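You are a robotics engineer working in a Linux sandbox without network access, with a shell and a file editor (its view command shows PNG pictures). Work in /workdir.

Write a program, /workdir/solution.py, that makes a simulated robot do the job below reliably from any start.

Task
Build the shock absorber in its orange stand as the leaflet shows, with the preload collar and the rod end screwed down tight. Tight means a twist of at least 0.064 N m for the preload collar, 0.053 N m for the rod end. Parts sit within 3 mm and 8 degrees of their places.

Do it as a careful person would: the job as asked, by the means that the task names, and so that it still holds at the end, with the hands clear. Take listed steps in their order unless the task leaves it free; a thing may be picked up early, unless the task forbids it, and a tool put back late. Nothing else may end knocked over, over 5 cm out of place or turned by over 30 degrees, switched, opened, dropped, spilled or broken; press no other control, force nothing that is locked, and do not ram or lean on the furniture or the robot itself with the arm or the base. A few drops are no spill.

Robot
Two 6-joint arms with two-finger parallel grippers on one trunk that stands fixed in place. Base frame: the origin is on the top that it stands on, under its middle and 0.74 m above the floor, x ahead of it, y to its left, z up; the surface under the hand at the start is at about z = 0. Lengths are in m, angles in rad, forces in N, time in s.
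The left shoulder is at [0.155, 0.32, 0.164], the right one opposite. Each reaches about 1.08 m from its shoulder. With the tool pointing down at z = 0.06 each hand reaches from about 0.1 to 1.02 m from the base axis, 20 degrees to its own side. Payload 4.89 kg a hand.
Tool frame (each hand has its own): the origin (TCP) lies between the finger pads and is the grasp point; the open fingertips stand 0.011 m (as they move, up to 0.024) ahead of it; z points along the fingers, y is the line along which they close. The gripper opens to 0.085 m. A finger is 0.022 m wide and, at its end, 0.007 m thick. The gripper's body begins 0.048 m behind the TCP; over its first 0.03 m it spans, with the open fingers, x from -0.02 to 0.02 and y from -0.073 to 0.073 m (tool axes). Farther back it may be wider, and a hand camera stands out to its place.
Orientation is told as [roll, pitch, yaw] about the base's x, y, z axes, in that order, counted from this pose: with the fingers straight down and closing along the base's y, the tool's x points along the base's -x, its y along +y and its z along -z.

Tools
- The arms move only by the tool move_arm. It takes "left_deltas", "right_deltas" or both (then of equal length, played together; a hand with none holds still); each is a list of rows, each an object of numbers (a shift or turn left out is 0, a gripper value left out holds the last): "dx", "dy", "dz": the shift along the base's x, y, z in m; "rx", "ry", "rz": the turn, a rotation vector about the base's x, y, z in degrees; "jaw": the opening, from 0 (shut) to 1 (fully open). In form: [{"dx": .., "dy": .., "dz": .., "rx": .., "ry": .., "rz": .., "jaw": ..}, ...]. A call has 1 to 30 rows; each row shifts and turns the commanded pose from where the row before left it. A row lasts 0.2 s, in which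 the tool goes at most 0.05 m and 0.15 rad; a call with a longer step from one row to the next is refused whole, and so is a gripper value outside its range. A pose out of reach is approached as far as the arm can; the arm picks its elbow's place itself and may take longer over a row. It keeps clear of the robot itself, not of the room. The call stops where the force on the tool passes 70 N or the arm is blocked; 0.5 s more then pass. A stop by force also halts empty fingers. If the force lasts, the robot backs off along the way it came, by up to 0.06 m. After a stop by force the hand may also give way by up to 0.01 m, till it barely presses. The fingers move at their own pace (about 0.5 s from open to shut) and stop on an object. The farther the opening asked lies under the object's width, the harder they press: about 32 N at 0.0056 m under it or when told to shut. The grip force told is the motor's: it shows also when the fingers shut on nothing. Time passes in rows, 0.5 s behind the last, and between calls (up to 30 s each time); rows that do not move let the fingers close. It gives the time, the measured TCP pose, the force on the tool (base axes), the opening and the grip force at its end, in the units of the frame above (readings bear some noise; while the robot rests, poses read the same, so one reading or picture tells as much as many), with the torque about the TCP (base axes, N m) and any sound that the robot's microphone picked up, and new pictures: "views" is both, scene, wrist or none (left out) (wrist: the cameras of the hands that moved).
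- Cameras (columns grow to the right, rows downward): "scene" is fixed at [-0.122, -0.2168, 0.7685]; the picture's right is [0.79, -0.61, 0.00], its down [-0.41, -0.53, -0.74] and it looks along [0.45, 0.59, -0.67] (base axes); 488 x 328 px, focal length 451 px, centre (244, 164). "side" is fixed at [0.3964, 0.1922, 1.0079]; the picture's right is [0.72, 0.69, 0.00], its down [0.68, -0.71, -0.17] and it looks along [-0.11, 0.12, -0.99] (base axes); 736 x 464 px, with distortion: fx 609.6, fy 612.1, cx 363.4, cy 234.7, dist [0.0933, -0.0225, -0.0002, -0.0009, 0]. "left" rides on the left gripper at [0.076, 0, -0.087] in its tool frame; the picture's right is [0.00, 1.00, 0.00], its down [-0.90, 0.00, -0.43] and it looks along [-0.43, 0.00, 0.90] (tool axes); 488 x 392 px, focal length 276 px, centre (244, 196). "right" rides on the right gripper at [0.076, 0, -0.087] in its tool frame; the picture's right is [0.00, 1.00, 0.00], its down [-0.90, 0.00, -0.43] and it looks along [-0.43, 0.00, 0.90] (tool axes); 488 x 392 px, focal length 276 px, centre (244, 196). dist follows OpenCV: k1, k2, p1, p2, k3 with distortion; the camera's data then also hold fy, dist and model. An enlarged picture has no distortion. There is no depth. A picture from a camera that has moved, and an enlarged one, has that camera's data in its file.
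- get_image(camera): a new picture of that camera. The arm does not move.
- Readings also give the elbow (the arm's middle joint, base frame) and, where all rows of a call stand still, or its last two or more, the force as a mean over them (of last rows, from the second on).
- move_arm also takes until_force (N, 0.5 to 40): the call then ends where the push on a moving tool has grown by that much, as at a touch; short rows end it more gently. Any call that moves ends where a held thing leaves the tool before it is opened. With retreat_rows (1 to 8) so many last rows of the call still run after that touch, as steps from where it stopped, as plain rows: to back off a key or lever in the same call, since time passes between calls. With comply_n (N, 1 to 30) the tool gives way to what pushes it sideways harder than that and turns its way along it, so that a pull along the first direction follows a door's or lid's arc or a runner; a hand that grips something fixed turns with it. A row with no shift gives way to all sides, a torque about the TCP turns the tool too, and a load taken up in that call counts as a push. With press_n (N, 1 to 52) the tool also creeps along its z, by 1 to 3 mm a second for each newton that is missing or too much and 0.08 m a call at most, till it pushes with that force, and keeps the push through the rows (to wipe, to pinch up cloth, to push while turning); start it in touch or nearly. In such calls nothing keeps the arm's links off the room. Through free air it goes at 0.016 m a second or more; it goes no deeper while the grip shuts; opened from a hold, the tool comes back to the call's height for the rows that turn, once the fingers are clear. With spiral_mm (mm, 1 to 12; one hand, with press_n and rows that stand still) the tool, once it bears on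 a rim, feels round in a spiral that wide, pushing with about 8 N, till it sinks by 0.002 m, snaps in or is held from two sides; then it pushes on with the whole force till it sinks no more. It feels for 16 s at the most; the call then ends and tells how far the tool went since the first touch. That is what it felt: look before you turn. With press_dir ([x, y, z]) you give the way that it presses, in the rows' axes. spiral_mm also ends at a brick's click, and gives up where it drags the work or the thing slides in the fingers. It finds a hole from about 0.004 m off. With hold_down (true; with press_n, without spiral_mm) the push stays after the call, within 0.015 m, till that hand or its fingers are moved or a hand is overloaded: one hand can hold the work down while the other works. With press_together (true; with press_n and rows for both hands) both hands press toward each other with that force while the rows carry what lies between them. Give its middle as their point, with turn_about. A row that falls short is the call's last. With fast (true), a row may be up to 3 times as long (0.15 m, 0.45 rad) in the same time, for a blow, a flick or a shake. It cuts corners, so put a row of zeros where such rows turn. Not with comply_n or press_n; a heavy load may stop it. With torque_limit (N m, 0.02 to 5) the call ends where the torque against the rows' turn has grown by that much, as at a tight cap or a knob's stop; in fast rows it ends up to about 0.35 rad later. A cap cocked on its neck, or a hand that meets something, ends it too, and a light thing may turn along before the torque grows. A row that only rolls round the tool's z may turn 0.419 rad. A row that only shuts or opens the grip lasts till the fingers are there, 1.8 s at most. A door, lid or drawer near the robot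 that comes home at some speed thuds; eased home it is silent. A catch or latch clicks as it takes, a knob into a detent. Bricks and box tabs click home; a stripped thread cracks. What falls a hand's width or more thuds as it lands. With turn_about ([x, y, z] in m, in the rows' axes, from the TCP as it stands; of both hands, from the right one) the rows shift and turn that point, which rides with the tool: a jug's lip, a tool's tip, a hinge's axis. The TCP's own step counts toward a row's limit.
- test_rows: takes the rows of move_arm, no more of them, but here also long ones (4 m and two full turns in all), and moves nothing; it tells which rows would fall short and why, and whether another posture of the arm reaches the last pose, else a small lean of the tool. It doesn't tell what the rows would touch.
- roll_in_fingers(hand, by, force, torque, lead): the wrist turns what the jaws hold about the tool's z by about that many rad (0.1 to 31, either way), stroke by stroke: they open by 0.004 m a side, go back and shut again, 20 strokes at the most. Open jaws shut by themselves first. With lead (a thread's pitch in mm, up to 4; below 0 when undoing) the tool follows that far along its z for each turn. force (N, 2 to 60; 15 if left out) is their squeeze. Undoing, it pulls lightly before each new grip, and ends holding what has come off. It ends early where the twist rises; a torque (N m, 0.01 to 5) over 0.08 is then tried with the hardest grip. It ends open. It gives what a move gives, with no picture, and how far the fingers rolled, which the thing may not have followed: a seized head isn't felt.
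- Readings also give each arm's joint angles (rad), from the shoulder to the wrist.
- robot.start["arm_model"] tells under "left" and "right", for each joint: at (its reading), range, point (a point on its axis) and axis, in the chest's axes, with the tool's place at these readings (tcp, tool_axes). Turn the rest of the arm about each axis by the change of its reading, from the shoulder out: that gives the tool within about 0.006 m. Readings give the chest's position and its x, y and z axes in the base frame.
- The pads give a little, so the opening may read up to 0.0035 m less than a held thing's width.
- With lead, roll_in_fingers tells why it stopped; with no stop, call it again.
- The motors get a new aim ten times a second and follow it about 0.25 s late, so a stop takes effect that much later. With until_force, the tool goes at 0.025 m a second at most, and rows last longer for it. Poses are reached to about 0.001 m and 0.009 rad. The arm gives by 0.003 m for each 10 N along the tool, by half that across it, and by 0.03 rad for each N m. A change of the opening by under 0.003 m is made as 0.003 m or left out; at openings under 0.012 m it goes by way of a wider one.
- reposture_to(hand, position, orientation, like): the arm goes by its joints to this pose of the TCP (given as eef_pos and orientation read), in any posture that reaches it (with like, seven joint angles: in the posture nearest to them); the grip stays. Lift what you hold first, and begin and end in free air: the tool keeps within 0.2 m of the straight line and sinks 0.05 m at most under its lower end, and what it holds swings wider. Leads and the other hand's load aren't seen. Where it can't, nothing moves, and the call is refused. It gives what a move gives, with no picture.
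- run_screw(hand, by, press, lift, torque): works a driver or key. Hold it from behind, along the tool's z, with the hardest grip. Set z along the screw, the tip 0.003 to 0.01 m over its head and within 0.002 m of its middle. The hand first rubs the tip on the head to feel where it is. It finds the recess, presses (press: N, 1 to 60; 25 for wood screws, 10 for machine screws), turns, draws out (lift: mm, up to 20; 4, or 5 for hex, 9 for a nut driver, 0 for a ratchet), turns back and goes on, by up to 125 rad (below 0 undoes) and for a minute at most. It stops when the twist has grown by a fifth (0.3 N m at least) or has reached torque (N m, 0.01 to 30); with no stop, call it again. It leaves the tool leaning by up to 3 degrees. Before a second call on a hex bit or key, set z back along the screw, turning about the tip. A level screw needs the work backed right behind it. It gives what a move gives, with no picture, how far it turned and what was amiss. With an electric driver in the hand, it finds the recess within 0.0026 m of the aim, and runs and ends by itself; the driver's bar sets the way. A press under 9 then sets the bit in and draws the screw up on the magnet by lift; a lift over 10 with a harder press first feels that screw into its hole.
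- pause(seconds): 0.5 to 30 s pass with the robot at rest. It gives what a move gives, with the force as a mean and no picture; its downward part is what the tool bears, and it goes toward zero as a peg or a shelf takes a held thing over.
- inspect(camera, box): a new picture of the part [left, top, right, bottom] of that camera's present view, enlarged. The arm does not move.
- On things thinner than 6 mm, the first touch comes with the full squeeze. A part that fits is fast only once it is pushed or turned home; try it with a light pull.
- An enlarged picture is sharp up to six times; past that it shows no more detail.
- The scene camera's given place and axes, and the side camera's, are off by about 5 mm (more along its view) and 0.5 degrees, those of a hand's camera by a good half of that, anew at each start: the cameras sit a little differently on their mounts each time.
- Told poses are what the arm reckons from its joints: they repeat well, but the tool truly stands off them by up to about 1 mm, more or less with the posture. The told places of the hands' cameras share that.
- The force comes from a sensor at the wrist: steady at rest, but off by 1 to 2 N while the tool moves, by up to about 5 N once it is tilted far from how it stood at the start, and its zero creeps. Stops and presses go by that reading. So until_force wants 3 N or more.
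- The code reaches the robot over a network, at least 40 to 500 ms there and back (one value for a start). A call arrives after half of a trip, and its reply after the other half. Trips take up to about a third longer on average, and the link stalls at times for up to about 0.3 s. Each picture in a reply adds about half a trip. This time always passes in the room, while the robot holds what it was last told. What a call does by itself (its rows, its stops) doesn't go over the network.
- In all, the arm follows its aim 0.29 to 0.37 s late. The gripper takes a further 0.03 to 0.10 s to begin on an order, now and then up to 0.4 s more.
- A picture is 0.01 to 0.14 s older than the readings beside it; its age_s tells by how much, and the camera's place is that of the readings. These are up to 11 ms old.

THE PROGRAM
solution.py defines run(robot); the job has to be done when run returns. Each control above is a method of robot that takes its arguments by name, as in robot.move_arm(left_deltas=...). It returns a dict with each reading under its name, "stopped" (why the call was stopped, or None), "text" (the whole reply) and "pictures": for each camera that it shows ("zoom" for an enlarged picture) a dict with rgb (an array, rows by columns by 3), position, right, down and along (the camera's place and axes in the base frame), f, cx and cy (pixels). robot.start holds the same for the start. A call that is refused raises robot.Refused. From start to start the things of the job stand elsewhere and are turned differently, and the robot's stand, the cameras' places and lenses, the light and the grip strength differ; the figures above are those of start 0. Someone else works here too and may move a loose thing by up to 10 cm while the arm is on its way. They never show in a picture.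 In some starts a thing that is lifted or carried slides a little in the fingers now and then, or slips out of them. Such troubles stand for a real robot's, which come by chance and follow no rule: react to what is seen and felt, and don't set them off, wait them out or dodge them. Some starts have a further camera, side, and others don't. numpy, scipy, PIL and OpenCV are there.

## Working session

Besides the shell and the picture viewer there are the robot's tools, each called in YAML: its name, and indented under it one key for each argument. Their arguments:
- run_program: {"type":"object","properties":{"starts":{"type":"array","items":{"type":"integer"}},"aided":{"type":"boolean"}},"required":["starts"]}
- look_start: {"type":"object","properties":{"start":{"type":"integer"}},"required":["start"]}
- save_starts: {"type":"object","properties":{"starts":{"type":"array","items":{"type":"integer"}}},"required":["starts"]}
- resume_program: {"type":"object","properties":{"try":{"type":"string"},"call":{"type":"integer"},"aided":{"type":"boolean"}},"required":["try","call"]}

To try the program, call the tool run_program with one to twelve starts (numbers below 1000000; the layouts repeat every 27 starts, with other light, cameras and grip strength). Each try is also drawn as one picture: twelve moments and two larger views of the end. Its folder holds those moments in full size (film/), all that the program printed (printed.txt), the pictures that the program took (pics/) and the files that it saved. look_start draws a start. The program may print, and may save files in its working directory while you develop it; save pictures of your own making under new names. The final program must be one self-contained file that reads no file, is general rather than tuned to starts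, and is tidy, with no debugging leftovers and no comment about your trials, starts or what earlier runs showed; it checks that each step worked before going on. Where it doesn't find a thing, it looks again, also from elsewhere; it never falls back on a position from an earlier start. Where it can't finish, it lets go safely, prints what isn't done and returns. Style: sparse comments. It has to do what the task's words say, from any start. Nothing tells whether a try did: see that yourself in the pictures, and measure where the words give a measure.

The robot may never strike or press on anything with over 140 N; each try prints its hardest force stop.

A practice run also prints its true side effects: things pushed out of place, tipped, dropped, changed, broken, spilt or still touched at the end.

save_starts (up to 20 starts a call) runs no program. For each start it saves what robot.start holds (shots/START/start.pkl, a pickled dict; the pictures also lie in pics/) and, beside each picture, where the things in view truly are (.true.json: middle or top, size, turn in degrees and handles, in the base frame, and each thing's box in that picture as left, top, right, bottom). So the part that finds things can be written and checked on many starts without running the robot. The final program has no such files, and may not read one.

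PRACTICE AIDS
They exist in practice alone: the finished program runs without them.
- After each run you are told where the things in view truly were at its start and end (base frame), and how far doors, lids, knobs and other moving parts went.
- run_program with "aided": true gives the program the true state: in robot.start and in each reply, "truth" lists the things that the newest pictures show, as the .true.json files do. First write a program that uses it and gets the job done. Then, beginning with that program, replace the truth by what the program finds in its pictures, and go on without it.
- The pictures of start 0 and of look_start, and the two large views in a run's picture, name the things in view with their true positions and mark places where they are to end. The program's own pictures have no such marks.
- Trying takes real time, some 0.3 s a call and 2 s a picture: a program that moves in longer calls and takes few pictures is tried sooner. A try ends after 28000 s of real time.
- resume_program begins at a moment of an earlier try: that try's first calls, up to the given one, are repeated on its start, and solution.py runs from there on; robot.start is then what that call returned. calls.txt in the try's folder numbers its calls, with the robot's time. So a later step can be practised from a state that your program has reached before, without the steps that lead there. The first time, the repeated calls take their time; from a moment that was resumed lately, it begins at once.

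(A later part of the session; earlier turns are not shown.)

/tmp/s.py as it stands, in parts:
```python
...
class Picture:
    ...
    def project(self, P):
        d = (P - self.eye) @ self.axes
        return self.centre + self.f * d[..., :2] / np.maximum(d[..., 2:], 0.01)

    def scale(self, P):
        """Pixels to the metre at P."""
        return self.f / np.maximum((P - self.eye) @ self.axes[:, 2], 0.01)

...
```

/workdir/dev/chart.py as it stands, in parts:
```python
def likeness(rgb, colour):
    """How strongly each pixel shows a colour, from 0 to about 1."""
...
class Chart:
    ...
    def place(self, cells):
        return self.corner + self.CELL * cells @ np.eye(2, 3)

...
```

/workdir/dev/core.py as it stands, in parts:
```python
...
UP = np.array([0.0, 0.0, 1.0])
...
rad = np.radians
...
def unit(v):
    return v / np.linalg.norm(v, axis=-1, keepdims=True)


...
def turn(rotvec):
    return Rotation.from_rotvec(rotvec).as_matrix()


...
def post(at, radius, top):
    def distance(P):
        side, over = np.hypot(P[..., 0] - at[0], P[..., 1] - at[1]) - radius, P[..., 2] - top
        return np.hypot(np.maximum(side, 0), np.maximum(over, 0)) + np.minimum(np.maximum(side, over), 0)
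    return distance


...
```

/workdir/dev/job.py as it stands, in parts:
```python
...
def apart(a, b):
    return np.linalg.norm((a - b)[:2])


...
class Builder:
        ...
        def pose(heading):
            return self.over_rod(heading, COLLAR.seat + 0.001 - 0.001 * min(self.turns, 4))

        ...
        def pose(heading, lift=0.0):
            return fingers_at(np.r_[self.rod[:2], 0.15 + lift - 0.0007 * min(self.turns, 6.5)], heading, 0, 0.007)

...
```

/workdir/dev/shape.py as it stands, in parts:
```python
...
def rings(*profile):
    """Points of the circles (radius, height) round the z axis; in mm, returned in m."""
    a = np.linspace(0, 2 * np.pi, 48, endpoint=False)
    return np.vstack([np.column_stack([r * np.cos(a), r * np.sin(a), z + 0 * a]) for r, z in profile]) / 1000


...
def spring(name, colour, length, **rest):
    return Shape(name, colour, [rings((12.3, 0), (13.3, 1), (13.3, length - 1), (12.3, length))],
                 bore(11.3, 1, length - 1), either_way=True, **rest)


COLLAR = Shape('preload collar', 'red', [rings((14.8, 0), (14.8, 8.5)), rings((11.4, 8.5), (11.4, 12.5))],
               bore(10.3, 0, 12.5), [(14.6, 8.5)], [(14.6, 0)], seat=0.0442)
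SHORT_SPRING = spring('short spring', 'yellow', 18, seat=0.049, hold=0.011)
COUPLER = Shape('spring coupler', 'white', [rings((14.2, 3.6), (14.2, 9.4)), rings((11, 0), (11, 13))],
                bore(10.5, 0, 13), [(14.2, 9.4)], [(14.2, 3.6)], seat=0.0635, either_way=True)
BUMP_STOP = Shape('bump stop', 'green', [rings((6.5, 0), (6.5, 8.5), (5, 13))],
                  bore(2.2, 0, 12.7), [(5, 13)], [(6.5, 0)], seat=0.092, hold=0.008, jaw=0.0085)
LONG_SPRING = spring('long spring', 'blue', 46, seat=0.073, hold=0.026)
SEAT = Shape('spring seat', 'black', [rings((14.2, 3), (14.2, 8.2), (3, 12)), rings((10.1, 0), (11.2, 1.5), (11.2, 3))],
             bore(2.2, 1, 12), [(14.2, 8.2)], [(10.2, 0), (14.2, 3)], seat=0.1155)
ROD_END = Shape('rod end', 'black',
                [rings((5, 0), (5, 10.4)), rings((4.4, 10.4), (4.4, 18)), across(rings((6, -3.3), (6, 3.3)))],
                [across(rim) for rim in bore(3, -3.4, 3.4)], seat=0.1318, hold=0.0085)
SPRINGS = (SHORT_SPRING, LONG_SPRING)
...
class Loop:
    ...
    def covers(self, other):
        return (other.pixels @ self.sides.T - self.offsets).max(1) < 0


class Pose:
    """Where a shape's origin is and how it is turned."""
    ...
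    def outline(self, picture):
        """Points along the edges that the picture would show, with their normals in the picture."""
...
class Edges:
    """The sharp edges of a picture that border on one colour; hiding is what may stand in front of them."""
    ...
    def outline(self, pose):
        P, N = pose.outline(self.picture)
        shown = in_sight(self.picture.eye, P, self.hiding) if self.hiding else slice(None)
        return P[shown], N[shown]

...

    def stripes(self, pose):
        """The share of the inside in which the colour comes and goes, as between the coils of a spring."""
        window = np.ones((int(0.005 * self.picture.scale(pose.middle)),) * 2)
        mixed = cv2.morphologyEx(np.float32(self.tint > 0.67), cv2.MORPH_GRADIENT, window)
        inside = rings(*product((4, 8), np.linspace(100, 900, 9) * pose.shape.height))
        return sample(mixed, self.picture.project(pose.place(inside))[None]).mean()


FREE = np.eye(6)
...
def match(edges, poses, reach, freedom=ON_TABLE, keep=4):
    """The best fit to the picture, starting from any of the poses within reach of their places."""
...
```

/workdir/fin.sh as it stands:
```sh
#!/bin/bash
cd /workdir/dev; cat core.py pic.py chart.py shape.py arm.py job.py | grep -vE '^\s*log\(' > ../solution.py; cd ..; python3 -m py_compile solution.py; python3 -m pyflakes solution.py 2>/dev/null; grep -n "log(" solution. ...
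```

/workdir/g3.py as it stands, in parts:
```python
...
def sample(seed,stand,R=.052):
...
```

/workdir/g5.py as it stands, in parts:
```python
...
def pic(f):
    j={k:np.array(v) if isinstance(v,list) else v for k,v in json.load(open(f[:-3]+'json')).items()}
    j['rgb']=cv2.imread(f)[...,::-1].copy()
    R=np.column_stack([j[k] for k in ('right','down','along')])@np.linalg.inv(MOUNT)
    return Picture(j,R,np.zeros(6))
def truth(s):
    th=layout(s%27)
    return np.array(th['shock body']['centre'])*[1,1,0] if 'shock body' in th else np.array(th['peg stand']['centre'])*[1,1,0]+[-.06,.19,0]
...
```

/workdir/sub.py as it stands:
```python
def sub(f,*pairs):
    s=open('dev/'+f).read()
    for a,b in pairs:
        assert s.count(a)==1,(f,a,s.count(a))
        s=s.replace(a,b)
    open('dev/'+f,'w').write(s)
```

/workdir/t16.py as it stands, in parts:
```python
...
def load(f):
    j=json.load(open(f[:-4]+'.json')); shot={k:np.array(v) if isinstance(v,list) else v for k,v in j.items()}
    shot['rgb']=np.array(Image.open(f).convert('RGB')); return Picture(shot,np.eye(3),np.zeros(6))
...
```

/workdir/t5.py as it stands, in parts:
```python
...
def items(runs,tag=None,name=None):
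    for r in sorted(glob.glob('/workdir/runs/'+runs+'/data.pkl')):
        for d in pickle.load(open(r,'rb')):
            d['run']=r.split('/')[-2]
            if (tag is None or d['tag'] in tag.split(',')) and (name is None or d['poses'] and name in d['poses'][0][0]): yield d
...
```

View /workdir/m.png

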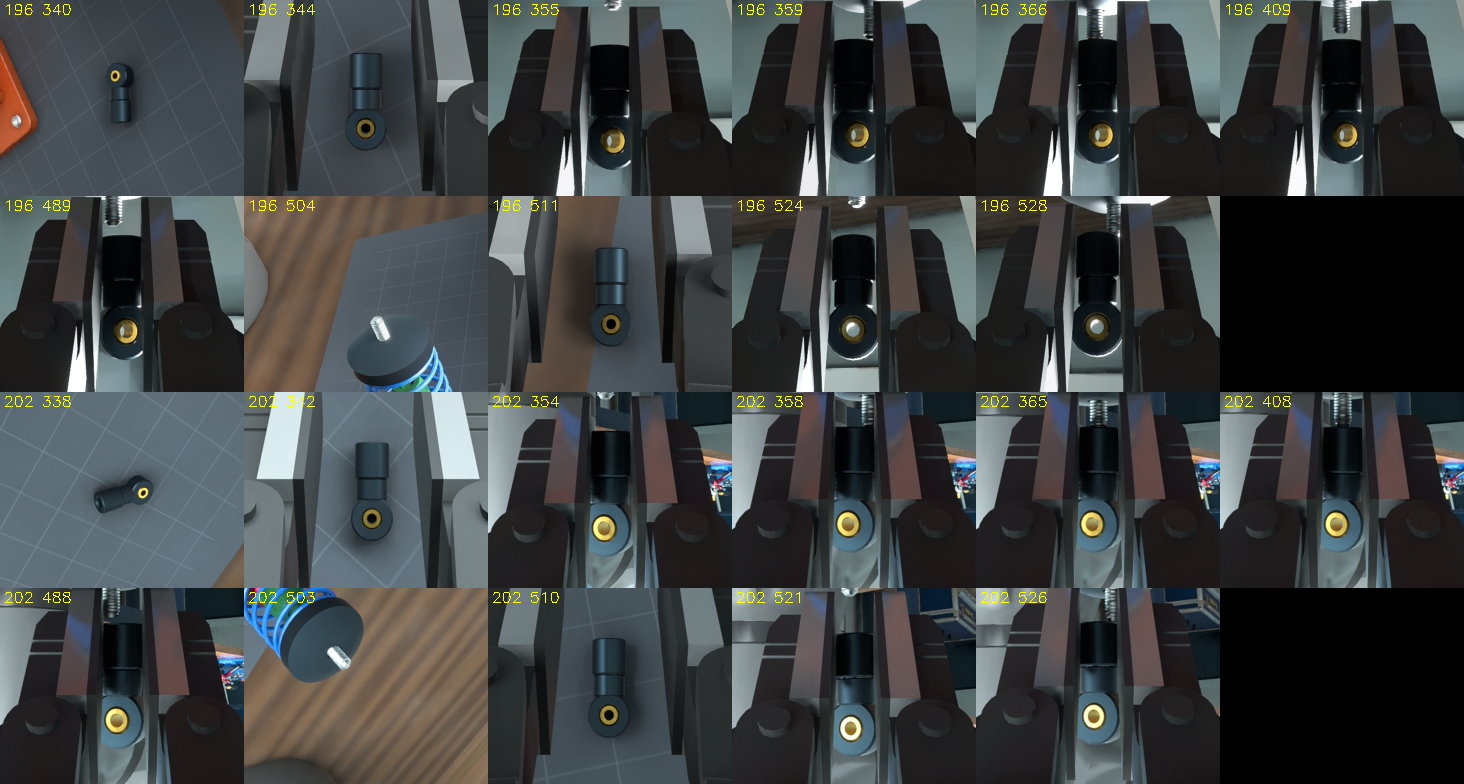

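run_program:
  starts: [220,221,222,223,229,232,237,240,243,245,248,256]

```text
start 220: the program ran to its end; ended at 900 s after 421 calls; force stops 0; side effects: none; picture: runs/081_start220/film.png
truly, at the start (base frame, m): short spring middle [0.288, -0.125, 0.009], turned 17.0 degrees; spring coupler middle [0.297, 0.099, 0.007], turned 158.0 degrees; bump stop middle [0.32, 0.027, 0.007], turned 12.0 degrees; long spring middle [0.454, -0.064, 0.023], turned 18.0 degrees; spring seat middle [0.494, -0.273, 0.006], turned 164.0 degrees; preload collar middle [0.23, -0.006, 0.006], turned 78.0 degrees; rod end middle [0.214, -0.117, 0.005], turned -66.0 degrees; leaflet middle [0.627, 0.112, 0.133], turned -90.0 degrees; gearbox cover middle [0.375, -0.478, 0.016], turned -87.0 degrees; skate bearing middle [0.276, -0.438, 0.017], turned -90.0 degrees; skate bearing middle [0.276, -0.48, 0.017], turned -90.0 degrees; skate bearing middle [0.276, -0.522, 0.017], turned -90.0 degrees; peg stand middle [0.36, -0.22, 0.009], turned -90.0 degrees; skate bearing middle [0.234, -0.438, 0.017], turned -90.0 degrees; bearing rack middle [0.255, -0.48, 0.009], turned -90.0 degrees; skate bearing middle [0.234, -0.48, 0.017], turned -90.0 degrees
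truly, at the end (base frame, m): short spring middle [0.3, -0.03, 0.058], turned -43.0 degrees; spring coupler middle [0.3, -0.03, 0.07], turned 136.0 degrees; bump stop middle [0.3, -0.03, 0.099], turned -108.0 degrees; long spring middle [0.299, -0.03, 0.096], turned -74.0 degrees; spring seat middle [0.3, -0.03, 0.121], turned 31.0 degrees; preload collar middle [0.3, -0.03, 0.046], turned 145.0 degrees; rod end middle [0.3, -0.03, 0.141], turned -89.0 degrees
The shock absorber is built.

start 221: the program ran to its end; ended at 831 s after 461 calls; force stops 0; side effects: none; picture: runs/081_start221/film.png
truly, at the start (base frame, m): short spring middle [0.437, 0.194, 0.009], turned -42.0 degrees; spring coupler middle [0.189, 0.322, 0.007], turned 16.0 degrees; bump stop middle [0.21, 0.363, 0.007], turned -67.0 degrees; long spring middle [0.237, 0.447, 0.023], turned -147.0 degrees; spring seat middle [0.274, 0.545, 0.006], turned 47.0 degrees; preload collar middle [0.254, 0.306, 0.006], turned -152.0 degrees; rod end middle [0.149, 0.065, 0.005], turned 171.0 degrees; leaflet middle [0.564, 0.465, 0.133], turned -90.0 degrees; gearbox cover middle [0.325, -0.078, 0.016], turned -87.0 degrees; skate bearing middle [0.226, -0.038, 0.017], turned -90.0 degrees; peg stand middle [0.31, 0.18, 0.009], turned -90.0 degrees; skate bearing middle [0.226, -0.08, 0.017], turned -90.0 degrees; skate bearing middle [0.184, -0.038, 0.017], turned -90.0 degrees; skate bearing middle [0.226, -0.122, 0.017], turned -90.0 degrees; skate bearing middle [0.184, -0.08, 0.017], turned -90.0 degrees; bearing rack middle [0.205, -0.08, 0.009], turned -90.0 degrees
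truly, at the end (base frame, m): short spring middle [0.25, 0.37, 0.058], turned 158.0 degrees; spring coupler middle [0.25, 0.37, 0.07], turned 55.0 degrees; bump stop middle [0.25, 0.37, 0.099], turned -14.0 degrees; long spring middle [0.25, 0.369, 0.096], turned -178.0 degrees; spring seat middle [0.25, 0.37, 0.121], turned 55.0 degrees; preload collar middle [0.25, 0.37, 0.046], turned -145.0 degrees; rod end middle [0.25, 0.37, 0.141], turned 91.0 degrees
The shock absorber is built.

start 222: the program ran to its end; ended at 835 s after 483 calls; force stops 0; side effects: none; picture: runs/081_start222/film.png
truly, at the start (base frame, m): short spring middle [0.061, 0.169, 0.009], turned 35.0 degrees; spring coupler middle [0.259, 0.463, 0.007], turned 87.0 degrees; bump stop middle [0.161, 0.077, 0.007], turned 71.0 degrees; long spring middle [0.197, 0.552, 0.023], turned 142.0 degrees; spring seat middle [0.17, 0.262, 0.006], turned 119.0 degrees; preload collar middle [0.255, 0.206, 0.006], turned -15.0 degrees; rod end middle [0.185, 0.388, 0.005], turned 34.0 degrees; leaflet middle [0.509, 0.389, 0.133], turned -89.0 degrees; gearbox cover middle [0.325, -0.128, 0.016], turned -87.0 degrees; peg stand middle [0.31, 0.13, 0.009], turned -90.0 degrees; leaflet middle [0.569, -0.37, 0.133], turned -90.0 degrees
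truly, at the end (base frame, m): short spring middle [0.25, 0.32, 0.058], turned -40.0 degrees; spring coupler middle [0.25, 0.32, 0.07], turned 91.0 degrees; bump stop middle [0.25, 0.32, 0.099], turned 3.0 degrees; long spring middle [0.25, 0.32, 0.096], turned 137.0 degrees; spring seat middle [0.25, 0.32, 0.121], turned 112.0 degrees; preload collar middle [0.25, 0.32, 0.046], turned -82.0 degrees; rod end middle [0.25, 0.32, 0.141], turned 90.0 degrees
The shock absorber is built.

start 223: the program ran to its end; ended at 811 s after 445 calls; force stops 0; side effects: none; picture: runs/081_start223/film.png
truly, at the start (base frame, m): short spring middle [0.358, 0.087, 0.009], turned -164.0 degrees; spring coupler middle [0.177, 0.311, 0.007], turned -123.0 degrees; bump stop middle [0.215, -0.095, 0.007], turned 143.0 degrees; long spring middle [0.263, 0.315, 0.023], turned -133.0 degrees; spring seat middle [0.315, -0.059, 0.006], turned -30.0 degrees; preload collar middle [0.268, -0.005, 0.006], turned -16.0 degrees; rod end middle [0.387, 0.165, 0.005], turned 155.0 degrees; leaflet middle [0.569, 0.371, 0.133], turned -90.0 degrees; shock body middle [0.3, 0.22, 0.075], turned -90.0 degrees; gearbox cover middle [0.375, -0.228, 0.016], turned -87.0 degrees; peg stand middle [0.36, 0.03, 0.009], turned -90.0 degrees; skate bearing middle [0.276, -0.188, 0.017], turned -90.0 degrees; skate bearing middle [0.276, -0.23, 0.017], turned -90.0 degrees; skate bearing middle [0.234, -0.188, 0.017], turned -90.0 degrees; skate bearing middle [0.276, -0.272, 0.017], turned -90.0 degrees
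truly, at the end (base frame, m): short spring middle [0.3, 0.22, 0.058], turned 121.0 degrees; spring coupler middle [0.3, 0.22, 0.07], turned -139.0 degrees; bump stop middle [0.3, 0.22, 0.099], turned 107.0 degrees; long spring middle [0.3, 0.22, 0.096], turned -160.0 degrees; spring seat middle [0.3, 0.22, 0.121], turned -88.0 degrees; preload collar middle [0.3, 0.22, 0.046], turned -83.0 degrees; rod end middle [0.3, 0.22, 0.141], turned -90.0 degrees
The shock absorber is built.

start 229: the program ran to its end; ended at 743 s after 391 calls; force stops 0; side effects: none; picture: runs/081_start229/film.png
truly, at the start (base frame, m): short spring middle [0.088, -0.049, 0.009], turned -168.0 degrees; spring coupler middle [0.246, 0.141, 0.007], turned -67.0 degrees; bump stop middle [0.348, -0.028, 0.007], turned -76.0 degrees; long spring middle [0.137, 0.079, 0.023], turned -168.0 degrees; spring seat middle [0.165, 0.218, 0.006], turned -135.0 degrees; preload collar middle [0.37, 0.253, 0.006], turned 168.0 degrees; rod end middle [0.239, 0.262, 0.01], turned 20.0 degrees; leaflet middle [0.526, 0.393, 0.133], turned -88.0 degrees; peg stand middle [0.31, 0.03, 0.009], turned -90.0 degrees; shock body middle [0.25, 0.22, 0.075], turned -90.0 degrees
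truly, at the end (base frame, m): short spring middle [0.25, 0.22, 0.058], turned -145.0 degrees; spring coupler middle [0.25, 0.22, 0.07], turned -56.0 degrees; bump stop middle [0.25, 0.22, 0.099], turned -113.0 degrees; long spring middle [0.249, 0.22, 0.096], turned 133.0 degrees; spring seat middle [0.25, 0.22, 0.121], turned 65.0 degrees; preload collar middle [0.25, 0.22, 0.046], turned 31.0 degrees; rod end middle [0.25, 0.22, 0.141], turned 90.0 degrees
The shock absorber is built.

start 232: the program ran to its end; ended at 740 s after 418 calls; force stops 0; side effects: none; picture: runs/081_start232/film.png
truly, at the start (base frame, m): short spring middle [0.233, 0.209, 0.009], turned -142.0 degrees; spring coupler middle [0.171, 0.176, 0.007], turned -15.0 degrees; bump stop middle [0.117, 0.158, 0.007], turned -30.0 degrees; long spring middle [0.215, 0.262, 0.023], turned 73.0 degrees; spring seat middle [0.208, 0.434, 0.006], turned 71.0 degrees; preload collar middle [0.297, 0.454, 0.006], turned 152.0 degrees; rod end middle [0.312, 0.374, 0.005], turned 78.0 degrees; leaflet middle [0.54, 0.431, 0.133], turned -94.0 degrees; peg stand middle [0.31, 0.13, 0.009], turned -90.0 degrees; gearbox cover middle [0.325, -0.128, 0.016], turned -87.0 degrees
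truly, at the end (base frame, m): short spring middle [0.25, 0.32, 0.058], turned -168.0 degrees; spring coupler middle [0.25, 0.32, 0.07], turned -82.0 degrees; bump stop middle [0.25, 0.32, 0.099], turned -93.0 degrees; long spring middle [0.25, 0.32, 0.096], turned 66.0 degrees; spring seat middle [0.25, 0.32, 0.121], turned 54.0 degrees; preload collar middle [0.25, 0.32, 0.046], turned 166.0 degrees; rod end middle [0.25, 0.32, 0.141], turned 90.0 degrees
The shock absorber is built.

start 237: the program ran to its end; ended at 737 s after 406 calls; force stops 0; side effects: none; picture: runs/081_start237/film.png
truly, at the start (base frame, m): short spring middle [0.326, -0.264, 0.009], turned 126.0 degrees; spring coupler middle [0.428, 0.03, 0.007], turned -120.0 degrees; bump stop middle [0.387, -0.052, 0.007], turned 80.0 degrees; long spring middle [0.277, 0.071, 0.023], turned 88.0 degrees; spring seat middle [0.185, -0.109, 0.006], turned -75.0 degrees; preload collar middle [0.272, -0.281, 0.006], turned -83.0 degrees; rod end middle [0.355, -0.175, 0.005], turned -13.0 degrees; leaflet middle [0.607, -0.011, 0.133], turned -95.0 degrees; leaflet middle [0.619, -0.82, 0.133], turned -90.0 degrees; gearbox cover middle [0.375, -0.578, 0.016], turned -87.0 degrees; shock body middle [0.3, -0.13, 0.075], turned -90.0 degrees; skate bearing middle [0.276, -0.58, 0.017], turned -90.0 degrees; skate bearing middle [0.276, -0.538, 0.017], turned -90.0 degrees
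truly, at the end (base frame, m): short spring middle [0.3, -0.13, 0.058], turned 16.0 degrees; spring coupler middle [0.3, -0.13, 0.07], turned -110.0 degrees; bump stop middle [0.3, -0.13, 0.099], turned 71.0 degrees; long spring middle [0.3, -0.131, 0.096], turned 67.0 degrees; spring seat middle [0.3, -0.13, 0.121], turned -67.0 degrees; preload collar middle [0.3, -0.13, 0.046], turned -149.0 degrees; rod end middle [0.3, -0.13, 0.141], turned -89.0 degrees
The shock absorber is built.

start 240: the program ran to its end; ended at 858 s after 438 calls; force stops 0; side effects: none; picture: runs/081_start240/film.png
truly, at the start (base frame, m): short spring middle [0.215, 0.121, 0.009], turned 94.0 degrees; spring coupler middle [0.098, 0.244, 0.007], turned -52.0 degrees; bump stop middle [0.164, 0.285, 0.007], turned -145.0 degrees; long spring middle [0.171, 0.202, 0.023], turned 77.0 degrees; spring seat middle [0.177, 0.333, 0.006], turned 69.0 degrees; preload collar middle [0.306, 0.434, 0.006], turned -103.0 degrees; rod end middle [0.209, 0.259, 0.005], turned 27.0 degrees; leaflet middle [0.553, 0.359, 0.133], turned -83.0 degrees; peg stand middle [0.31, 0.13, 0.009], turned -90.0 degrees; gearbox cover middle [0.325, -0.128, 0.016], turned -87.0 degrees; shock body middle [0.25, 0.32, 0.075], turned -90.0 degrees; skate bearing middle [0.226, -0.088, 0.017], turned -90.0 degrees; skate bearing middle [0.226, -0.13, 0.017], turned -90.0 degrees; skate bearing middle [0.184, -0.088, 0.017], turned -90.0 degrees; bearing rack middle [0.205, -0.13, 0.009], turned -90.0 degrees; skate bearing middle [0.226, -0.172, 0.017], turned -90.0 degrees
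truly, at the end (base frame, m): short spring middle [0.251, 0.32, 0.058], turned 30.0 degrees; spring coupler middle [0.25, 0.32, 0.07], turned -78.0 degrees; bump stop middle [0.25, 0.32, 0.099], turned -156.0 degrees; long spring middle [0.251, 0.32, 0.096], turned 31.0 degrees; spring seat middle [0.25, 0.32, 0.121], turned 31.0 degrees; preload collar middle [0.25, 0.32, 0.046], turned -81.0 degrees; rod end middle [0.25, 0.32, 0.141], turned 90.0 degrees
The shock absorber is built.

start 243: the program ran to its end; ended at 924 s after 521 calls; force stops 0; side effects: none; picture: runs/081_start243/film.png
truly, at the start (base frame, m): short spring middle [0.317, 0.192, 0.009], turned -175.0 degrees; spring coupler middle [0.089, 0.308, 0.007], turned 67.0 degrees; bump stop middle [0.159, 0.261, 0.007], turned -45.0 degrees; long spring middle [0.368, 0.243, 0.023], turned 59.0 degrees; spring seat middle [0.329, 0.316, 0.006], turned -58.0 degrees; preload collar middle [0.2, 0.343, 0.006], turned -35.0 degrees; rod end middle [0.389, 0.289, 0.005], turned 120.0 degrees; leaflet middle [0.545, 0.451, 0.133], turned -84.0 degrees; peg stand middle [0.31, 0.13, 0.009], turned -90.0 degrees; gearbox cover middle [0.325, -0.128, 0.016], turned -87.0 degrees; shock body middle [0.25, 0.32, 0.075], turned -90.0 degrees; skate bearing middle [0.226, -0.088, 0.017], turned -90.0 degrees; skate bearing middle [0.226, -0.13, 0.017], turned -90.0 degrees
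truly, at the end (base frame, m): short spring middle [0.25, 0.32, 0.058], turned -111.0 degrees; spring coupler middle [0.25, 0.32, 0.07], turned 90.0 degrees; bump stop middle [0.25, 0.32, 0.099], turned -61.0 degrees; long spring middle [0.25, 0.32, 0.096], turned 42.0 degrees; spring seat middle [0.25, 0.32, 0.121], turned -64.0 degrees; preload collar middle [0.25, 0.32, 0.046], turned -78.0 degrees; rod end middle [0.25, 0.32, 0.141], turned 90.0 degrees
spring coupler: the right arm was stopped: out of reach
The shock absorber is built.

start 245: the program ran to its end; ended at 1059 s after 641 calls; force stops 0; side effects: none; picture: runs/081_start245/film.png
truly, at the start (base frame, m): short spring middle [0.412, -0.295, 0.009], turned -180.0 degrees; spring coupler middle [0.21, -0.1, 0.007], turned 160.0 degrees; bump stop middle [0.243, -0.208, 0.007], turned 27.0 degrees; long spring middle [0.261, 0.084, 0.023], turned 160.0 degrees; spring seat middle [0.094, -0.065, 0.006], turned 105.0 degrees; preload collar middle [0.358, -0.157, 0.006], turned -23.0 degrees; rod end middle [0.306, -0.282, 0.005], turned -32.0 degrees; shock body middle [0.3, -0.13, 0.075], turned -90.0 degrees; gearbox cover middle [0.375, -0.578, 0.016], turned -87.0 degrees; leaflet middle [0.595, -0.08, 0.133], turned -98.0 degrees; skate bearing middle [0.276, -0.58, 0.017], turned -90.0 degrees; skate bearing middle [0.276, -0.622, 0.017], turned -90.0 degrees; skate bearing middle [0.276, -0.538, 0.017], turned -90.0 degrees; bearing rack middle [0.255, -0.58, 0.009], turned -90.0 degrees; leaflet middle [0.619, -0.82, 0.133], turned -90.0 degrees; peg stand middle [0.36, -0.32, 0.009], turned -90.0 degrees
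truly, at the end (base frame, m): short spring middle [0.3, -0.13, 0.058], turned -60.0 degrees; spring coupler middle [0.3, -0.13, 0.07], turned -150.0 degrees; bump stop middle [0.3, -0.13, 0.099], turned 21.0 degrees; long spring middle [0.3, -0.13, 0.096], turned 140.0 degrees; spring seat middle [0.3, -0.13, 0.122], turned 115.0 degrees; preload collar middle [0.3, -0.13, 0.047], turned -56.0 degrees; rod end middle [0.306, -0.282, 0.005], turned -32.0 degrees
spring seat: it is no longer where it was seen
spring seat: it was not found
spring seat: the fingers cannot get round it
spring seat: it was not found
Not done, gave up on the spring seat. Still to fit: spring seat, rod end.

start 248: the program ran to its end; ended at 827 s after 453 calls; force stops 0; side effects: none; picture: runs/081_start248/film.png
truly, at the start (base frame, m): short spring middle [0.437, 0.194, 0.009], turned -42.0 degrees; spring coupler middle [0.189, 0.322, 0.007], turned 16.0 degrees; bump stop middle [0.21, 0.363, 0.007], turned -67.0 degrees; long spring middle [0.237, 0.447, 0.023], turned -147.0 degrees; spring seat middle [0.274, 0.545, 0.006], turned 47.0 degrees; preload collar middle [0.254, 0.306, 0.006], turned -152.0 degrees; rod end middle [0.149, 0.065, 0.005], turned 171.0 degrees; leaflet middle [0.564, 0.465, 0.133], turned -90.0 degrees; peg stand middle [0.31, 0.18, 0.009], turned -90.0 degrees; gearbox cover middle [0.325, -0.078, 0.016], turned -87.0 degrees; skate bearing middle [0.226, -0.038, 0.017], turned -90.0 degrees; skate bearing middle [0.226, -0.08, 0.017], turned -90.0 degrees; shock body middle [0.25, 0.37, 0.075], turned -90.0 degrees; skate bearing middle [0.184, -0.038, 0.017], turned -90.0 degrees; skate bearing middle [0.226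, -0.122, 0.017], turned -90.0 degrees; bearing rack middle [0.205, -0.08, 0.009], turned -90.0 degrees
truly, at the end (base frame, m): short spring middle [0.25, 0.37, 0.058], turned 158.0 degrees; spring coupler middle [0.25, 0.37, 0.07], turned 55.0 degrees; bump stop middle [0.25, 0.37, 0.099], turned -4.0 degrees; long spring middle [0.25, 0.37, 0.096], turned -171.0 degrees; spring seat middle [0.25, 0.37, 0.121], turned 54.0 degrees; preload collar middle [0.25, 0.37, 0.046], turned -145.0 degrees; rod end middle [0.25, 0.37, 0.141], turned 90.0 degrees
The shock absorber is built.

start 256: the program ran to its end; ended at 1019 s after 452 calls; force stops 0; side effects: none; picture: runs/081_start256/film.png
truly, at the start (base frame, m): short spring middle [0.088, -0.049, 0.009], turned -168.0 degrees; spring coupler middle [0.246, 0.141, 0.007], turned -67.0 degrees; bump stop middle [0.348, -0.028, 0.007], turned -76.0 degrees; long spring middle [0.137, 0.079, 0.023], turned -168.0 degrees; spring seat middle [0.165, 0.218, 0.006], turned -135.0 degrees; preload collar middle [0.37, 0.253, 0.006], turned 168.0 degrees; rod end middle [0.239, 0.262, 0.01], turned 20.0 degrees; leaflet middle [0.526, 0.393, 0.133], turned -88.0 degrees; shock body middle [0.25, 0.22, 0.075], turned -90.0 degrees; peg stand middle [0.31, 0.03, 0.009], turned -90.0 degrees
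truly, at the end (base frame, m): short spring middle [0.25, 0.22, 0.058], turned -144.0 degrees; spring coupler middle [0.25, 0.22, 0.07], turned -55.0 degrees; bump stop middle [0.25, 0.22, 0.099], turned -127.0 degrees; long spring middle [0.251, 0.221, 0.096], turned 125.0 degrees; spring seat middle [0.25, 0.22, 0.121], turned 69.0 degrees; preload collar middle [0.25, 0.22, 0.046], turned 31.0 degrees; rod end middle [0.25, 0.22, 0.141], turned 90.0 degrees
The shock absorber is built.
```

View /workdir/runs/079_start216/film.png

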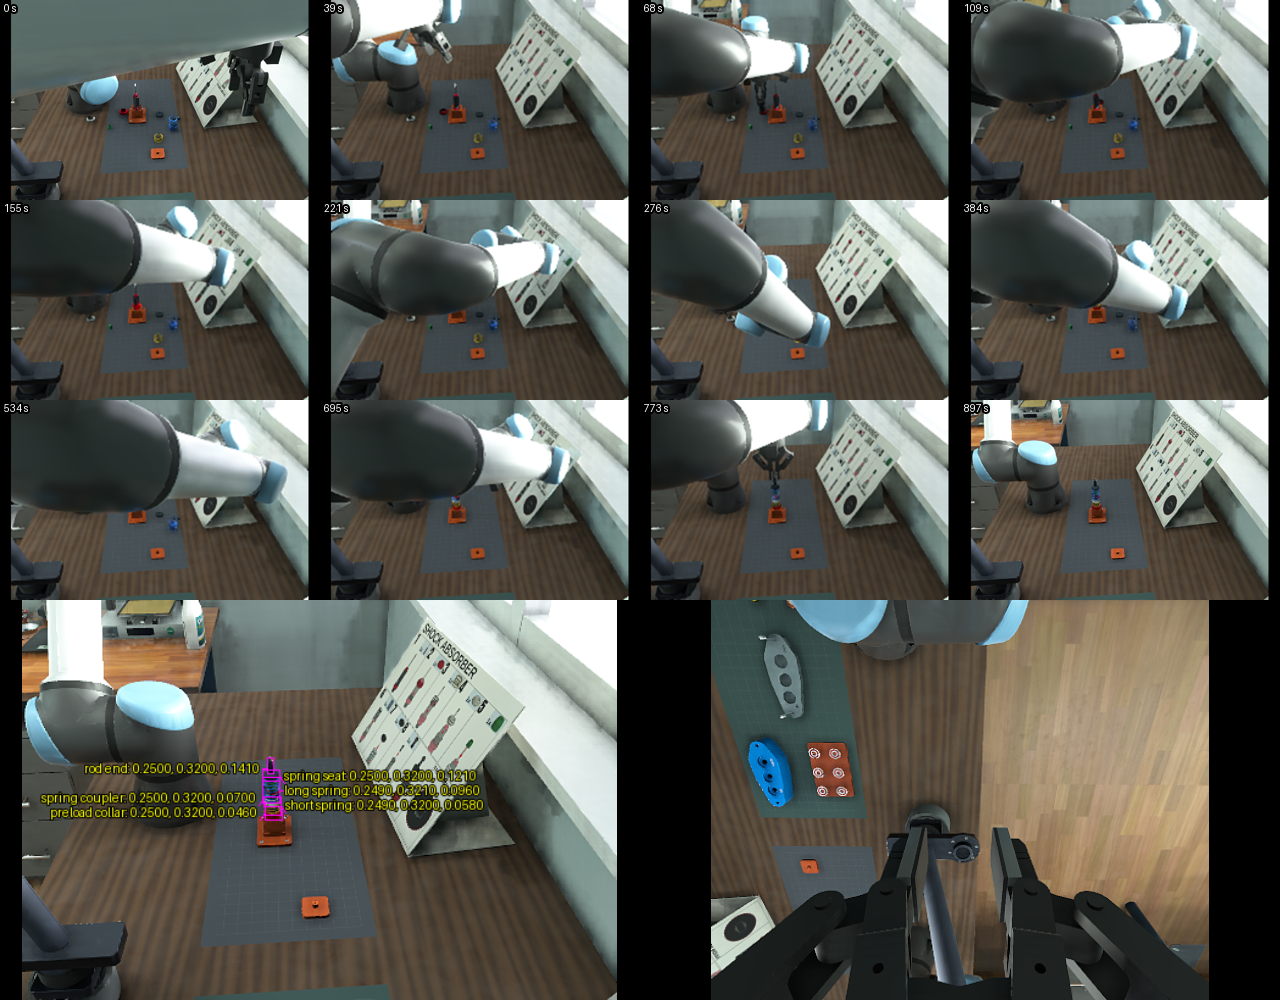

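```bash
cd /workdir && cat > g11.py <<'EOF'
from g5 import *
d='runs/081_start245/pics/'; ims=[]
for f in sorted(glob.glob(d+'*_zoom.png'))[:]:
    n=int(f[-12:-9])
    P=pic(f); at=np.array([.3,-.13,.1215])
    if n>290 and abs(np.linalg.norm(P.eye-at)-.22)<.012 and abs(P.eye[2]-at[2]-.126)<.015 and np.abs(P.project(at)-[244,196]).max()<60:
        E=Edges(P,'black',[post(at,.009,.081),post(at,.006,.09)])
        fr=np.array([np.r_[unit(np.cross(P.axes[:,2],UP)),0,0,0],FREE[2],FREE[5]])
        s=match(E,[Pose(SEAT,[.3,-.13,z]) for z in np.arange(.1145,.137,.002)],.004,fr,8)
        print(n,P.eye.round(2),s.p.round(4),round(s.match,2),round(float(E.grain),4))
        im=P.rgb[...,::-1].copy()
        for u in P.project(E.outline(s)[0]): cv2.circle(im,u.round().astype(int),0,(0,255,0),1)
        cv2.putText(im,str(n),(3,14),0,.5,(0,255,255),1); ims.append(im[60:330,80:410])
cv2.imwrite('m.png',np.hstack(ims[-4:]))
EOF
python3 g11.py
```

```text
305 [ 0.47 -0.06  0.25] [ 0.3008 -0.131   0.1172] 0.35 0.0348
499 [0.37 0.04 0.25] [ 0.3017 -0.1303  0.1174] 0.32 0.0337
```

View /workdir/m.png

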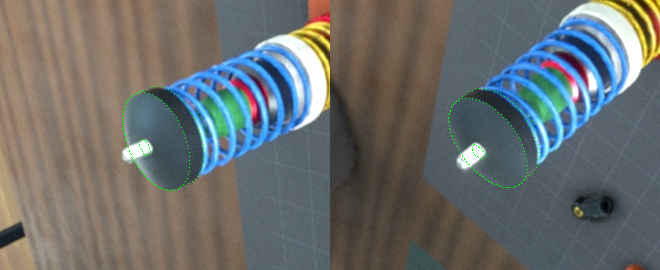

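```bash
cd /workdir && nproc && cat > g12.py <<'EOF'
from g5 import *
from multiprocessing import Pool
import itertools
def fit(P,shape,rod_):
    E=Edges(P,shape.colour,[post(rod_,.009,.081),post(rod_,.006,.09)])
    fr=np.array([np.r_[unit(np.cross(P.axes[:,2],UP)),0,0,0],FREE[2],FREE[5]])
    lowest=shape.seat-(0.005 if shape in (COLLAR,ROD_END) else .001)
    yaws=rad(np.arange(0,180,15)) if shape is ROD_END else [0]
    return E,match(E,[Pose(shape,np.r_[rod_[:2],z],turn(y*UP)) for z in np.arange(lowest-.002,.137,.002) for y in yaws],.004,fr,8)
def stack_pics(d):
    T=truth(int(d.split('start')[1])); out=[]
    for f in sorted(glob.glob(d+'/pics/*_zoom.json')):
        j=json.load(open(f)); e=np.array(j['position'])
        if abs(apart(e,T)-.180)<.007 and .205<e[2]<.28 and abs(j['along'][2])<.85:
            P=pic(f[:-4]+'png'); at=T+(e[2]-.1262)*UP
            if np.abs(P.project(at)-[244,196]).max()<40: out.append((round(at[2],4),f[:-4]+'png'))
    return T,out
def one(d):
    T,L=stack_pics(d); r=[]
    zs=np.array([z for z,f in L])
    seat=[f for z,f in L if abs(z-.1215)<.004]; rod_=[f for z,f in L if abs(z-.1455)<.004]
    ls=[f for z,f in L if .094<z<.108]; low=[f for z,f in L if z<.093]
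    for tag,fs,shape in (('seat+',seat[-1:],SEAT),('seat-',ls[-1:],SEAT),('rod+',rod_[-2:],ROD_END),('rod-',seat[-1:],ROD_END),('cpl+',low[-1:],COUPLER),('cpl-',low[-2:-1],COUPLER)):
        for f in fs:
            E,s=fit(pic(f),shape,T); r.append((tag,f,s.match,s.p,s.R))
    return r
if __name__=='__main__':
    ds=[d for d in sorted(glob.glob('runs/0*_start*')) if d[5:8] in ('049','055','056','063','066','069','074','078','079','080','081')]
    R=sum(Pool(4).map(one,ds),[]); pickle.dump(R,open('stack.pkl','wb'))
    for tag in ('seat+','seat-','rod+','rod-','cpl+','cpl-'):
        a=np.sort([r[2] for r in R if r[0]==tag]); print(tag,len(a),a[:6].round(2),np.median(a).round(2),a[-6:].round(2))
EOF
time python3 g12.py
```

```text
2
seat+ 131 [0.32 0.35 0.36 0.37 0.37 0.38] 0.54 [0.69 0.69 0.7  0.71 0.72 0.73]
seat- 131 [0.08 0.12 0.13 0.13 0.14 0.14] 0.32 [0.45 0.45 0.46 0.47 0.48 0.5 ]
rod+ 255 [0.46 0.49 0.49 0.49 0.49 0.49] 0.73 [0.86 0.86 0.86 0.87 0.87 0.87]
rod- 131 [0.07 0.08 0.09 0.09 0.09 0.09] 0.14 [0.19 0.19 0.2  0.21 0.21 0.23]
cpl+ 131 [0.27 0.3  0.31 0.33 0.34 0.35] 0.47 [0.6  0.61 0.61 0.62 0.63 0.67]
cpl- 131 [0.13 0.16 0.16 0.17 0.17 0.17] 0.22 [0.32 0.33 0.34 0.34 0.36 0.38]
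real	2m19.213s
user	4m21.135s
sys	0m12.629s
```

```bash
cd /workdir && cat > g13.py <<'EOF'
from g5 import *
R=pickle.load(open('stack.pkl','rb')); F={}
for tag,f,m,p,Rm in R:
    if tag[:3]=='rod': continue
    shape=SEAT if tag[:4]=='seat' else COUPLER
    P=pic(f); s=Pose(shape,p,Rm); rgb=cv2.GaussianBlur(P.rgb,(0,0),1)
    wall=s.place(rings((14.2,4.5),(14.2,5.8),(14.2,7.2)) + (0.0007*UP if shape is COUPLER else 0))
    wall=wall[unit((wall-s.p)*[1,1,0])@unit((P.eye-s.p)*[1,1,0])>.5]
    c=sample(rgb,P.project(wall)[None])
    own=likeness(c,shape.colour); tint=np.clip(own/.3,.1,1)
    top=sample(rgb,P.project(s.place(rings((7,10),(9,9.5),(11,9),(12.5,8.7),(12,5),(12,3))))[None])
    below='blue' if shape is SEAT else 'yellow'
    F.setdefault(tag,[]).append((m,tint.mean(),own.mean(),(likeness(c,below)>.2).mean(),(likeness(top,below)>.2).mean(),p[2]-shape.seat,f))
for tag,v in F.items():
    print(tag)
    for i,n in enumerate(('match','tint','own','wallcol','topcol','dz')):
        a=np.sort([x[i] for x in v]); print('  ',n,a[:5].round(3),np.median(a).round(3),a[-5:].round(3))
pickle.dump(F,open('feat.pkl','wb'))
EOF
python3 g13.py
```

```text
seat+
   match [0.324 0.348 0.357 0.371 0.372] 0.536 [0.694 0.698 0.709 0.718 0.73 ]
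   tint [0.908 0.908 0.919 0.961 0.967] 1.0 [1. 1. 1. 1. 1.]
   own [0.406 0.423 0.427 0.446 0.486] 0.669 [0.788 0.798 0.799 0.82  0.821]
   wallcol [0. 0. 0. 0. 0.] 0.0 [0.125 0.188 0.188 0.229 0.271]
   topcol [0. 0. 0. 0. 0.] 0.0 [0.    0.    0.    0.    0.003]
   dz [-0.005 -0.004 -0.004 -0.004 -0.004] 0.001 [0.005 0.005 0.006 0.006 0.006]
seat-
   match [0.085 0.124 0.125 0.131 0.139] 0.324 [0.454 0.462 0.473 0.484 0.496]
   tint [0.122 0.143 0.148 0.163 0.164] 0.432 [0.776 0.792 0.82  0.878 0.903]
   own [0.01  0.019 0.02  0.025 0.026] 0.137 [0.297 0.3   0.311 0.363 0.439]
   wallcol [0.    0.104 0.125 0.125 0.146] 0.375 [0.688 0.688 0.708 0.75  0.75 ]
   topcol [0.    0.167 0.177 0.181 0.181] 0.438 [0.615 0.618 0.628 0.66  0.698]
   dz [-0.012 -0.011 -0.011 -0.011 -0.011] -0.007 [-0.001 -0.001 -0.001 -0.001  0.027]
cpl+
   match [0.27  0.304 0.314 0.334 0.341] 0.468 [0.608 0.614 0.618 0.629 0.666]
   tint [0.966 0.979 0.981 0.986 0.994] 1.0 [1. 1. 1. 1. 1.]
   own [0.353 0.466 0.477 0.499 0.511] 0.718 [0.97  0.976 0.981 0.983 0.993]
   wallcol [0. 0. 0. 0. 0.] 0.0 [0.    0.    0.    0.    0.021]
   topcol [0. 0. 0. 0. 0.] 0.0 [0. 0. 0. 0. 0.]
   dz [-0.005 -0.005 -0.005 -0.004 -0.004] 0.0 [0.005 0.006 0.006 0.006 0.007]
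cpl-
   match [0.13  0.157 0.161 0.168 0.175] 0.223 [0.33  0.338 0.34  0.364 0.383]
   tint [0.1 0.1 0.1 0.1 0.1] 0.127 [0.602 0.611 0.652 0.767 0.912]
   own [0. 0. 0. 0. 0.] 0.01 [0.19  0.201 0.203 0.268 0.333]
   wallcol [0. 0. 0. 0. 0.] 0.771 [0.979 0.979 1.    1.    1.   ]
   topcol [0. 0. 0. 0. 0.] 0.476 [0.625 0.639 0.646 0.674 0.684]
   dz [-0.012 -0.012 -0.011 -0.011 -0.011] -0.007 [0.013 0.014 0.017 0.066 0.067]
```

```bash
cd /workdir && python3 - <<'EOF'
from sub import sub
sub('shape.py',("""    def stripes(self, pose):
        \"\"\"The share of the inside in which the colour comes and goes, as between the coils of a spring.\"\"\"
        window = np.ones((int(0.005 * self.picture.scale(pose.middle)),) * 2)
        mixed = cv2.morphologyEx(np.float32(self.tint > 0.67), cv2.MORPH_GRADIENT, window)
        inside = rings(*product((4, 8), np.linspace(100, 900, 9) * pose.shape.height))
        return sample(mixed, self.picture.project(pose.place(inside))[None]).mean()
""","""    def share(self, pose, mask):
        \"\"\"How much of the shape's inside the mask covers.\"\"\"
        inside = rings(*product((4, 8), np.linspace(100, 900, 9) * pose.shape.height))
        return sample(np.float32(mask), self.picture.project(pose.place(inside))[None]).mean()

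    def stripes(self, pose):
        \"\"\"The share of the inside in which the colour comes and goes, as between the coils of a spring.\"\"\"
        window = np.ones((int(0.005 * self.picture.scale(pose.middle)),) * 2)
        return self.share(pose, cv2.morphologyEx(np.float32(self.tint > 0.67), cv2.MORPH_GRADIENT, window))
"""))
EOF
./fin.sh; cat > g14.py <<'EOF'
from g12 import *
def two(d):
    T,L=stack_pics(d); r=[]
    ls=[f for z,f in L if .094<z<.108]; low=[f for z,f in L if z<.093]
    for tag,fs,shape in (('col+',low[:1],COLLAR),('ss+',low[-2:-1],SHORT_SPRING),('ss-',low[:1],SHORT_SPRING),('bs+',ls[:1],BUMP_STOP),('bs-',low[-1:],BUMP_STOP),('ls+',ls[-1:],LONG_SPRING),('ls-',ls[:1],LONG_SPRING)):
        for f in fs:
            E,s=fit(pic(f),shape,T); r.append((tag,f,s.match))
    return r
if __name__=='__main__':
    F={}
    for tag,f,m,p,Rm in pickle.load(open('stack.pkl','rb')):
        if tag[:3]=='rod': continue
        shape=SEAT if tag[:4]=='seat' else COUPLER
        P=pic(f); E=Edges(P,shape.colour); T=truth(int(f.split('start')[1].split('/')[0]))
        mask=likeness(P.rgb,SPRINGS[shape is SEAT].colour)>.25
        F.setdefault(tag,[]).append((E.share(Pose(shape,T+shape.seat*UP),mask),E.share(Pose(shape,p,Rm),mask),m))
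    for tag,v in F.items():
        v=np.array(v)
        for i,n in enumerate(('nominal','fitted')):
            a=np.sort(v[:,i]); print(tag,n,a[:6].round(3),np.median(a).round(3),a[-6:].round(3))
    ds=[d for d in sorted(glob.glob('runs/0*_start*')) if d[5:8] in ('049','055','056','063','066','069','074','078','079','080','081')]
    R=sum(Pool(2).map(two,ds),[])
    for tag in ('col+','ss+','ss-','bs+','bs-','ls+','ls-'):
        a=np.sort([r[2] for r in R if r[0]==tag]); print(tag,len(a),a[:5].round(2),np.median(a).round(2),a[-5:].round(2))
EOF
python3 g14.py
```

```text
 1632  9878 79760 solution.py
seat+ nominal [0. 0. 0. 0. 0. 0.] 0.0 [0.025 0.033 0.034 0.04  0.047 0.059]
seat+ fitted [0. 0. 0. 0. 0. 0.] 0.0 [0. 0. 0. 0. 0. 0.]
seat- nominal [0.089 0.094 0.103 0.106 0.125 0.131] 0.262 [0.372 0.382 0.383 0.397 0.402 0.423]
seat- fitted [0.    0.104 0.108 0.108 0.143 0.147] 0.302 [0.457 0.459 0.469 0.476 0.485 0.499]
cpl+ nominal [0. 0. 0. 0. 0. 0.] 0.0 [0.032 0.033 0.036 0.045 0.046 0.072]
cpl+ fitted [0. 0. 0. 0. 0. 0.] 0.0 [0. 0. 0. 0. 0. 0.]
cpl- nominal [0. 0. 0. 0. 0. 0.] 0.024 [0.229 0.235 0.266 0.271 0.399 0.482]
cpl- fitted [0. 0. 0. 0. 0. 0.] 0.223 [0.586 0.607 0.618 0.654 0.729 0.731]
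col+ 131 [0.39 0.4  0.42 0.42 0.43] 0.54 [0.65 0.66 0.66 0.67 0.7 ]
ss+ 131 [0.43 0.44 0.44 0.44 0.46] 0.56 [0.72 0.72 0.72 0.73 0.73]
ss- 131 [0.02 0.03 0.03 0.03 0.03] 0.04 [0.22 0.22 0.23 0.23 0.25]
bs+ 131 [0.35 0.35 0.36 0.39 0.39] 0.52 [0.6  0.6  0.6  0.62 0.64]
bs- 131 [0.02 0.02 0.02 0.02 0.02] 0.03 [0.05 0.05 0.06 0.07 0.12]
ls+ 131 [0.31 0.34 0.36 0.36 0.36] 0.49 [0.58 0.58 0.58 0.59 0.59]
ls- 131 [0.01 0.01 0.01 0.01 0.01] 0.02 [0.12 0.12 0.13 0.14 0.15]
```

```bash
cd /workdir && cat > g15.py <<'EOF'
from g5 import *
F={}
for tag,f,m,p,Rm in pickle.load(open('stack.pkl','rb')):
    if tag[:3]=='rod': continue
    shape=SEAT if tag[:4]=='seat' else COUPLER
    P=pic(f); T=truth(int(f.split('start')[1].split('/')[0]))
    mask=np.float32(likeness(P.rgb,SPRINGS[shape is SEAT].colour)>.25)
    ins=rings(*product((9,12),(4,6,8)))
    sh=lambda pose: sample(mask,P.project(pose.place(ins))[None]).mean()
    F.setdefault(tag,[]).append((sh(Pose(shape,T+shape.seat*UP)),sh(Pose(shape,p,Rm)),m,p[2]-shape.seat))
for tag,v in F.items():
    v=np.array(v)
    for i,n in enumerate(('nominal','fitted')):
        a=np.sort(v[:,i]); print(tag,n,a[:6].round(3),np.median(a).round(3),a[-6:].round(3))
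    if tag[-1]=='-': print('  fitted clear:',v[v[:,1]<.05].round(3).tolist())
EOF
python3 g15.py
```

```text
seat+ nominal [0. 0. 0. 0. 0. 0.] 0.0 [0.08  0.081 0.094 0.101 0.115 0.133]
seat+ fitted [0. 0. 0. 0. 0. 0.] 0.0 [0. 0. 0. 0. 0. 0.]
seat- nominal [0.048 0.057 0.086 0.097 0.098 0.111] 0.22 [0.377 0.383 0.386 0.391 0.402 0.441]
seat- fitted [0.    0.112 0.144 0.15  0.154 0.168] 0.372 [0.525 0.531 0.554 0.578 0.579 0.615]
  fitted clear: [[0.143, 0.0, 0.158, 0.027]]
cpl+ nominal [0. 0. 0. 0. 0. 0.] 0.0 [0.127 0.135 0.141 0.145 0.15  0.242]
cpl+ fitted [0. 0. 0. 0. 0. 0.] 0.0 [0. 0. 0. 0. 0. 0.]
cpl- nominal [0.003 0.021 0.027 0.027 0.027 0.032] 0.164 [0.417 0.433 0.477 0.485 0.507 0.563]
cpl- fitted [0. 0. 0. 0. 0. 0.] 0.462 [0.595 0.599 0.604 0.611 0.615 0.671]
  fitted clear: [[0.034, 0.0, 0.179, 0.011], [0.135, 0.0, 0.189, 0.013], [0.027, 0.007, 0.157, 0.003], [0.021, 0.005, 0.13, 0.003], [0.042, 0.0, 0.257, 0.008], [0.128, 0.0, 0.205, 0.014], [0.377, 0.0, 0.189, 0.017], [0.085, 0.0, 0.178, 0.066], [0.123, 0.013, 0.223, 0.009], [0.255, 0.0, 0.223, 0.013], [0.101, 0.002, 0.193, 0.01], [0.066, 0.0, 0.168, 0.012], [0.098, 0.016, 0.203, 0.008], [0.003, 0.001, 0.207, 0.005], [0.09, 0.0, 0.18, 0.067]]
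```

```bash
cd /workdir && cat > g15.py <<'EOF'
from g5 import *
F={}
for tag,f,m,p,Rm in pickle.load(open('stack.pkl','rb')):
    if tag[:3]=='rod': continue
    shape=SEAT if tag[:4]=='seat' else COUPLER
    P=pic(f); E=Edges(P,shape.colour); s=Pose(shape,p,Rm)
    F.setdefault(tag,[]).append((E.share(s,likeness(P.rgb,SPRINGS[shape is SEAT].colour)>.25),E.share(s,E.tint>.67),m,p[2]-shape.seat))
for tag,v in F.items():
    v=np.array(v); a=np.sort(v[:,1]); print(tag,'own',a[:6].round(2),np.median(a).round(2),a[-6:].round(2))
    if tag[-1]=='-': print('  clear:',v[v[:,0]<.04][:,1:].round(3).tolist())
EOF
python3 g15.py
```

```text
seat+ own [0.56 0.7  0.77 0.79 0.81 0.84] 0.94 [0.95 0.95 0.96 0.96 0.96 0.97]
seat- own [0. 0. 0. 0. 0. 0.] 0.2 [0.72 0.73 0.73 0.74 0.76 0.86]
  clear: [[0.755, 0.158, 0.027]]
cpl+ own [0.45 0.48 0.48 0.49 0.49 0.49] 0.58 [0.96 0.96 0.96 0.96 0.97 0.99]
cpl- own [0. 0. 0. 0. 0. 0.] 0.0 [0.34 0.36 0.38 0.65 0.97 1.  ]
  clear: [[0.318, 0.179, 0.011], [0.278, 0.189, 0.013], [0.179, 0.157, 0.003], [0.26, 0.13, 0.003], [0.174, 0.257, 0.008], [0.236, 0.205, 0.014], [0.236, 0.189, 0.017], [1.0, 0.178, 0.066], [0.345, 0.223, 0.009], [0.197, 0.223, 0.013], [0.301, 0.193, 0.01], [0.646, 0.236, -0.007], [0.306, 0.168, 0.012], [0.305, 0.203, 0.008], [0.269, 0.207, 0.005], [0.974, 0.18, 0.067]]
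```

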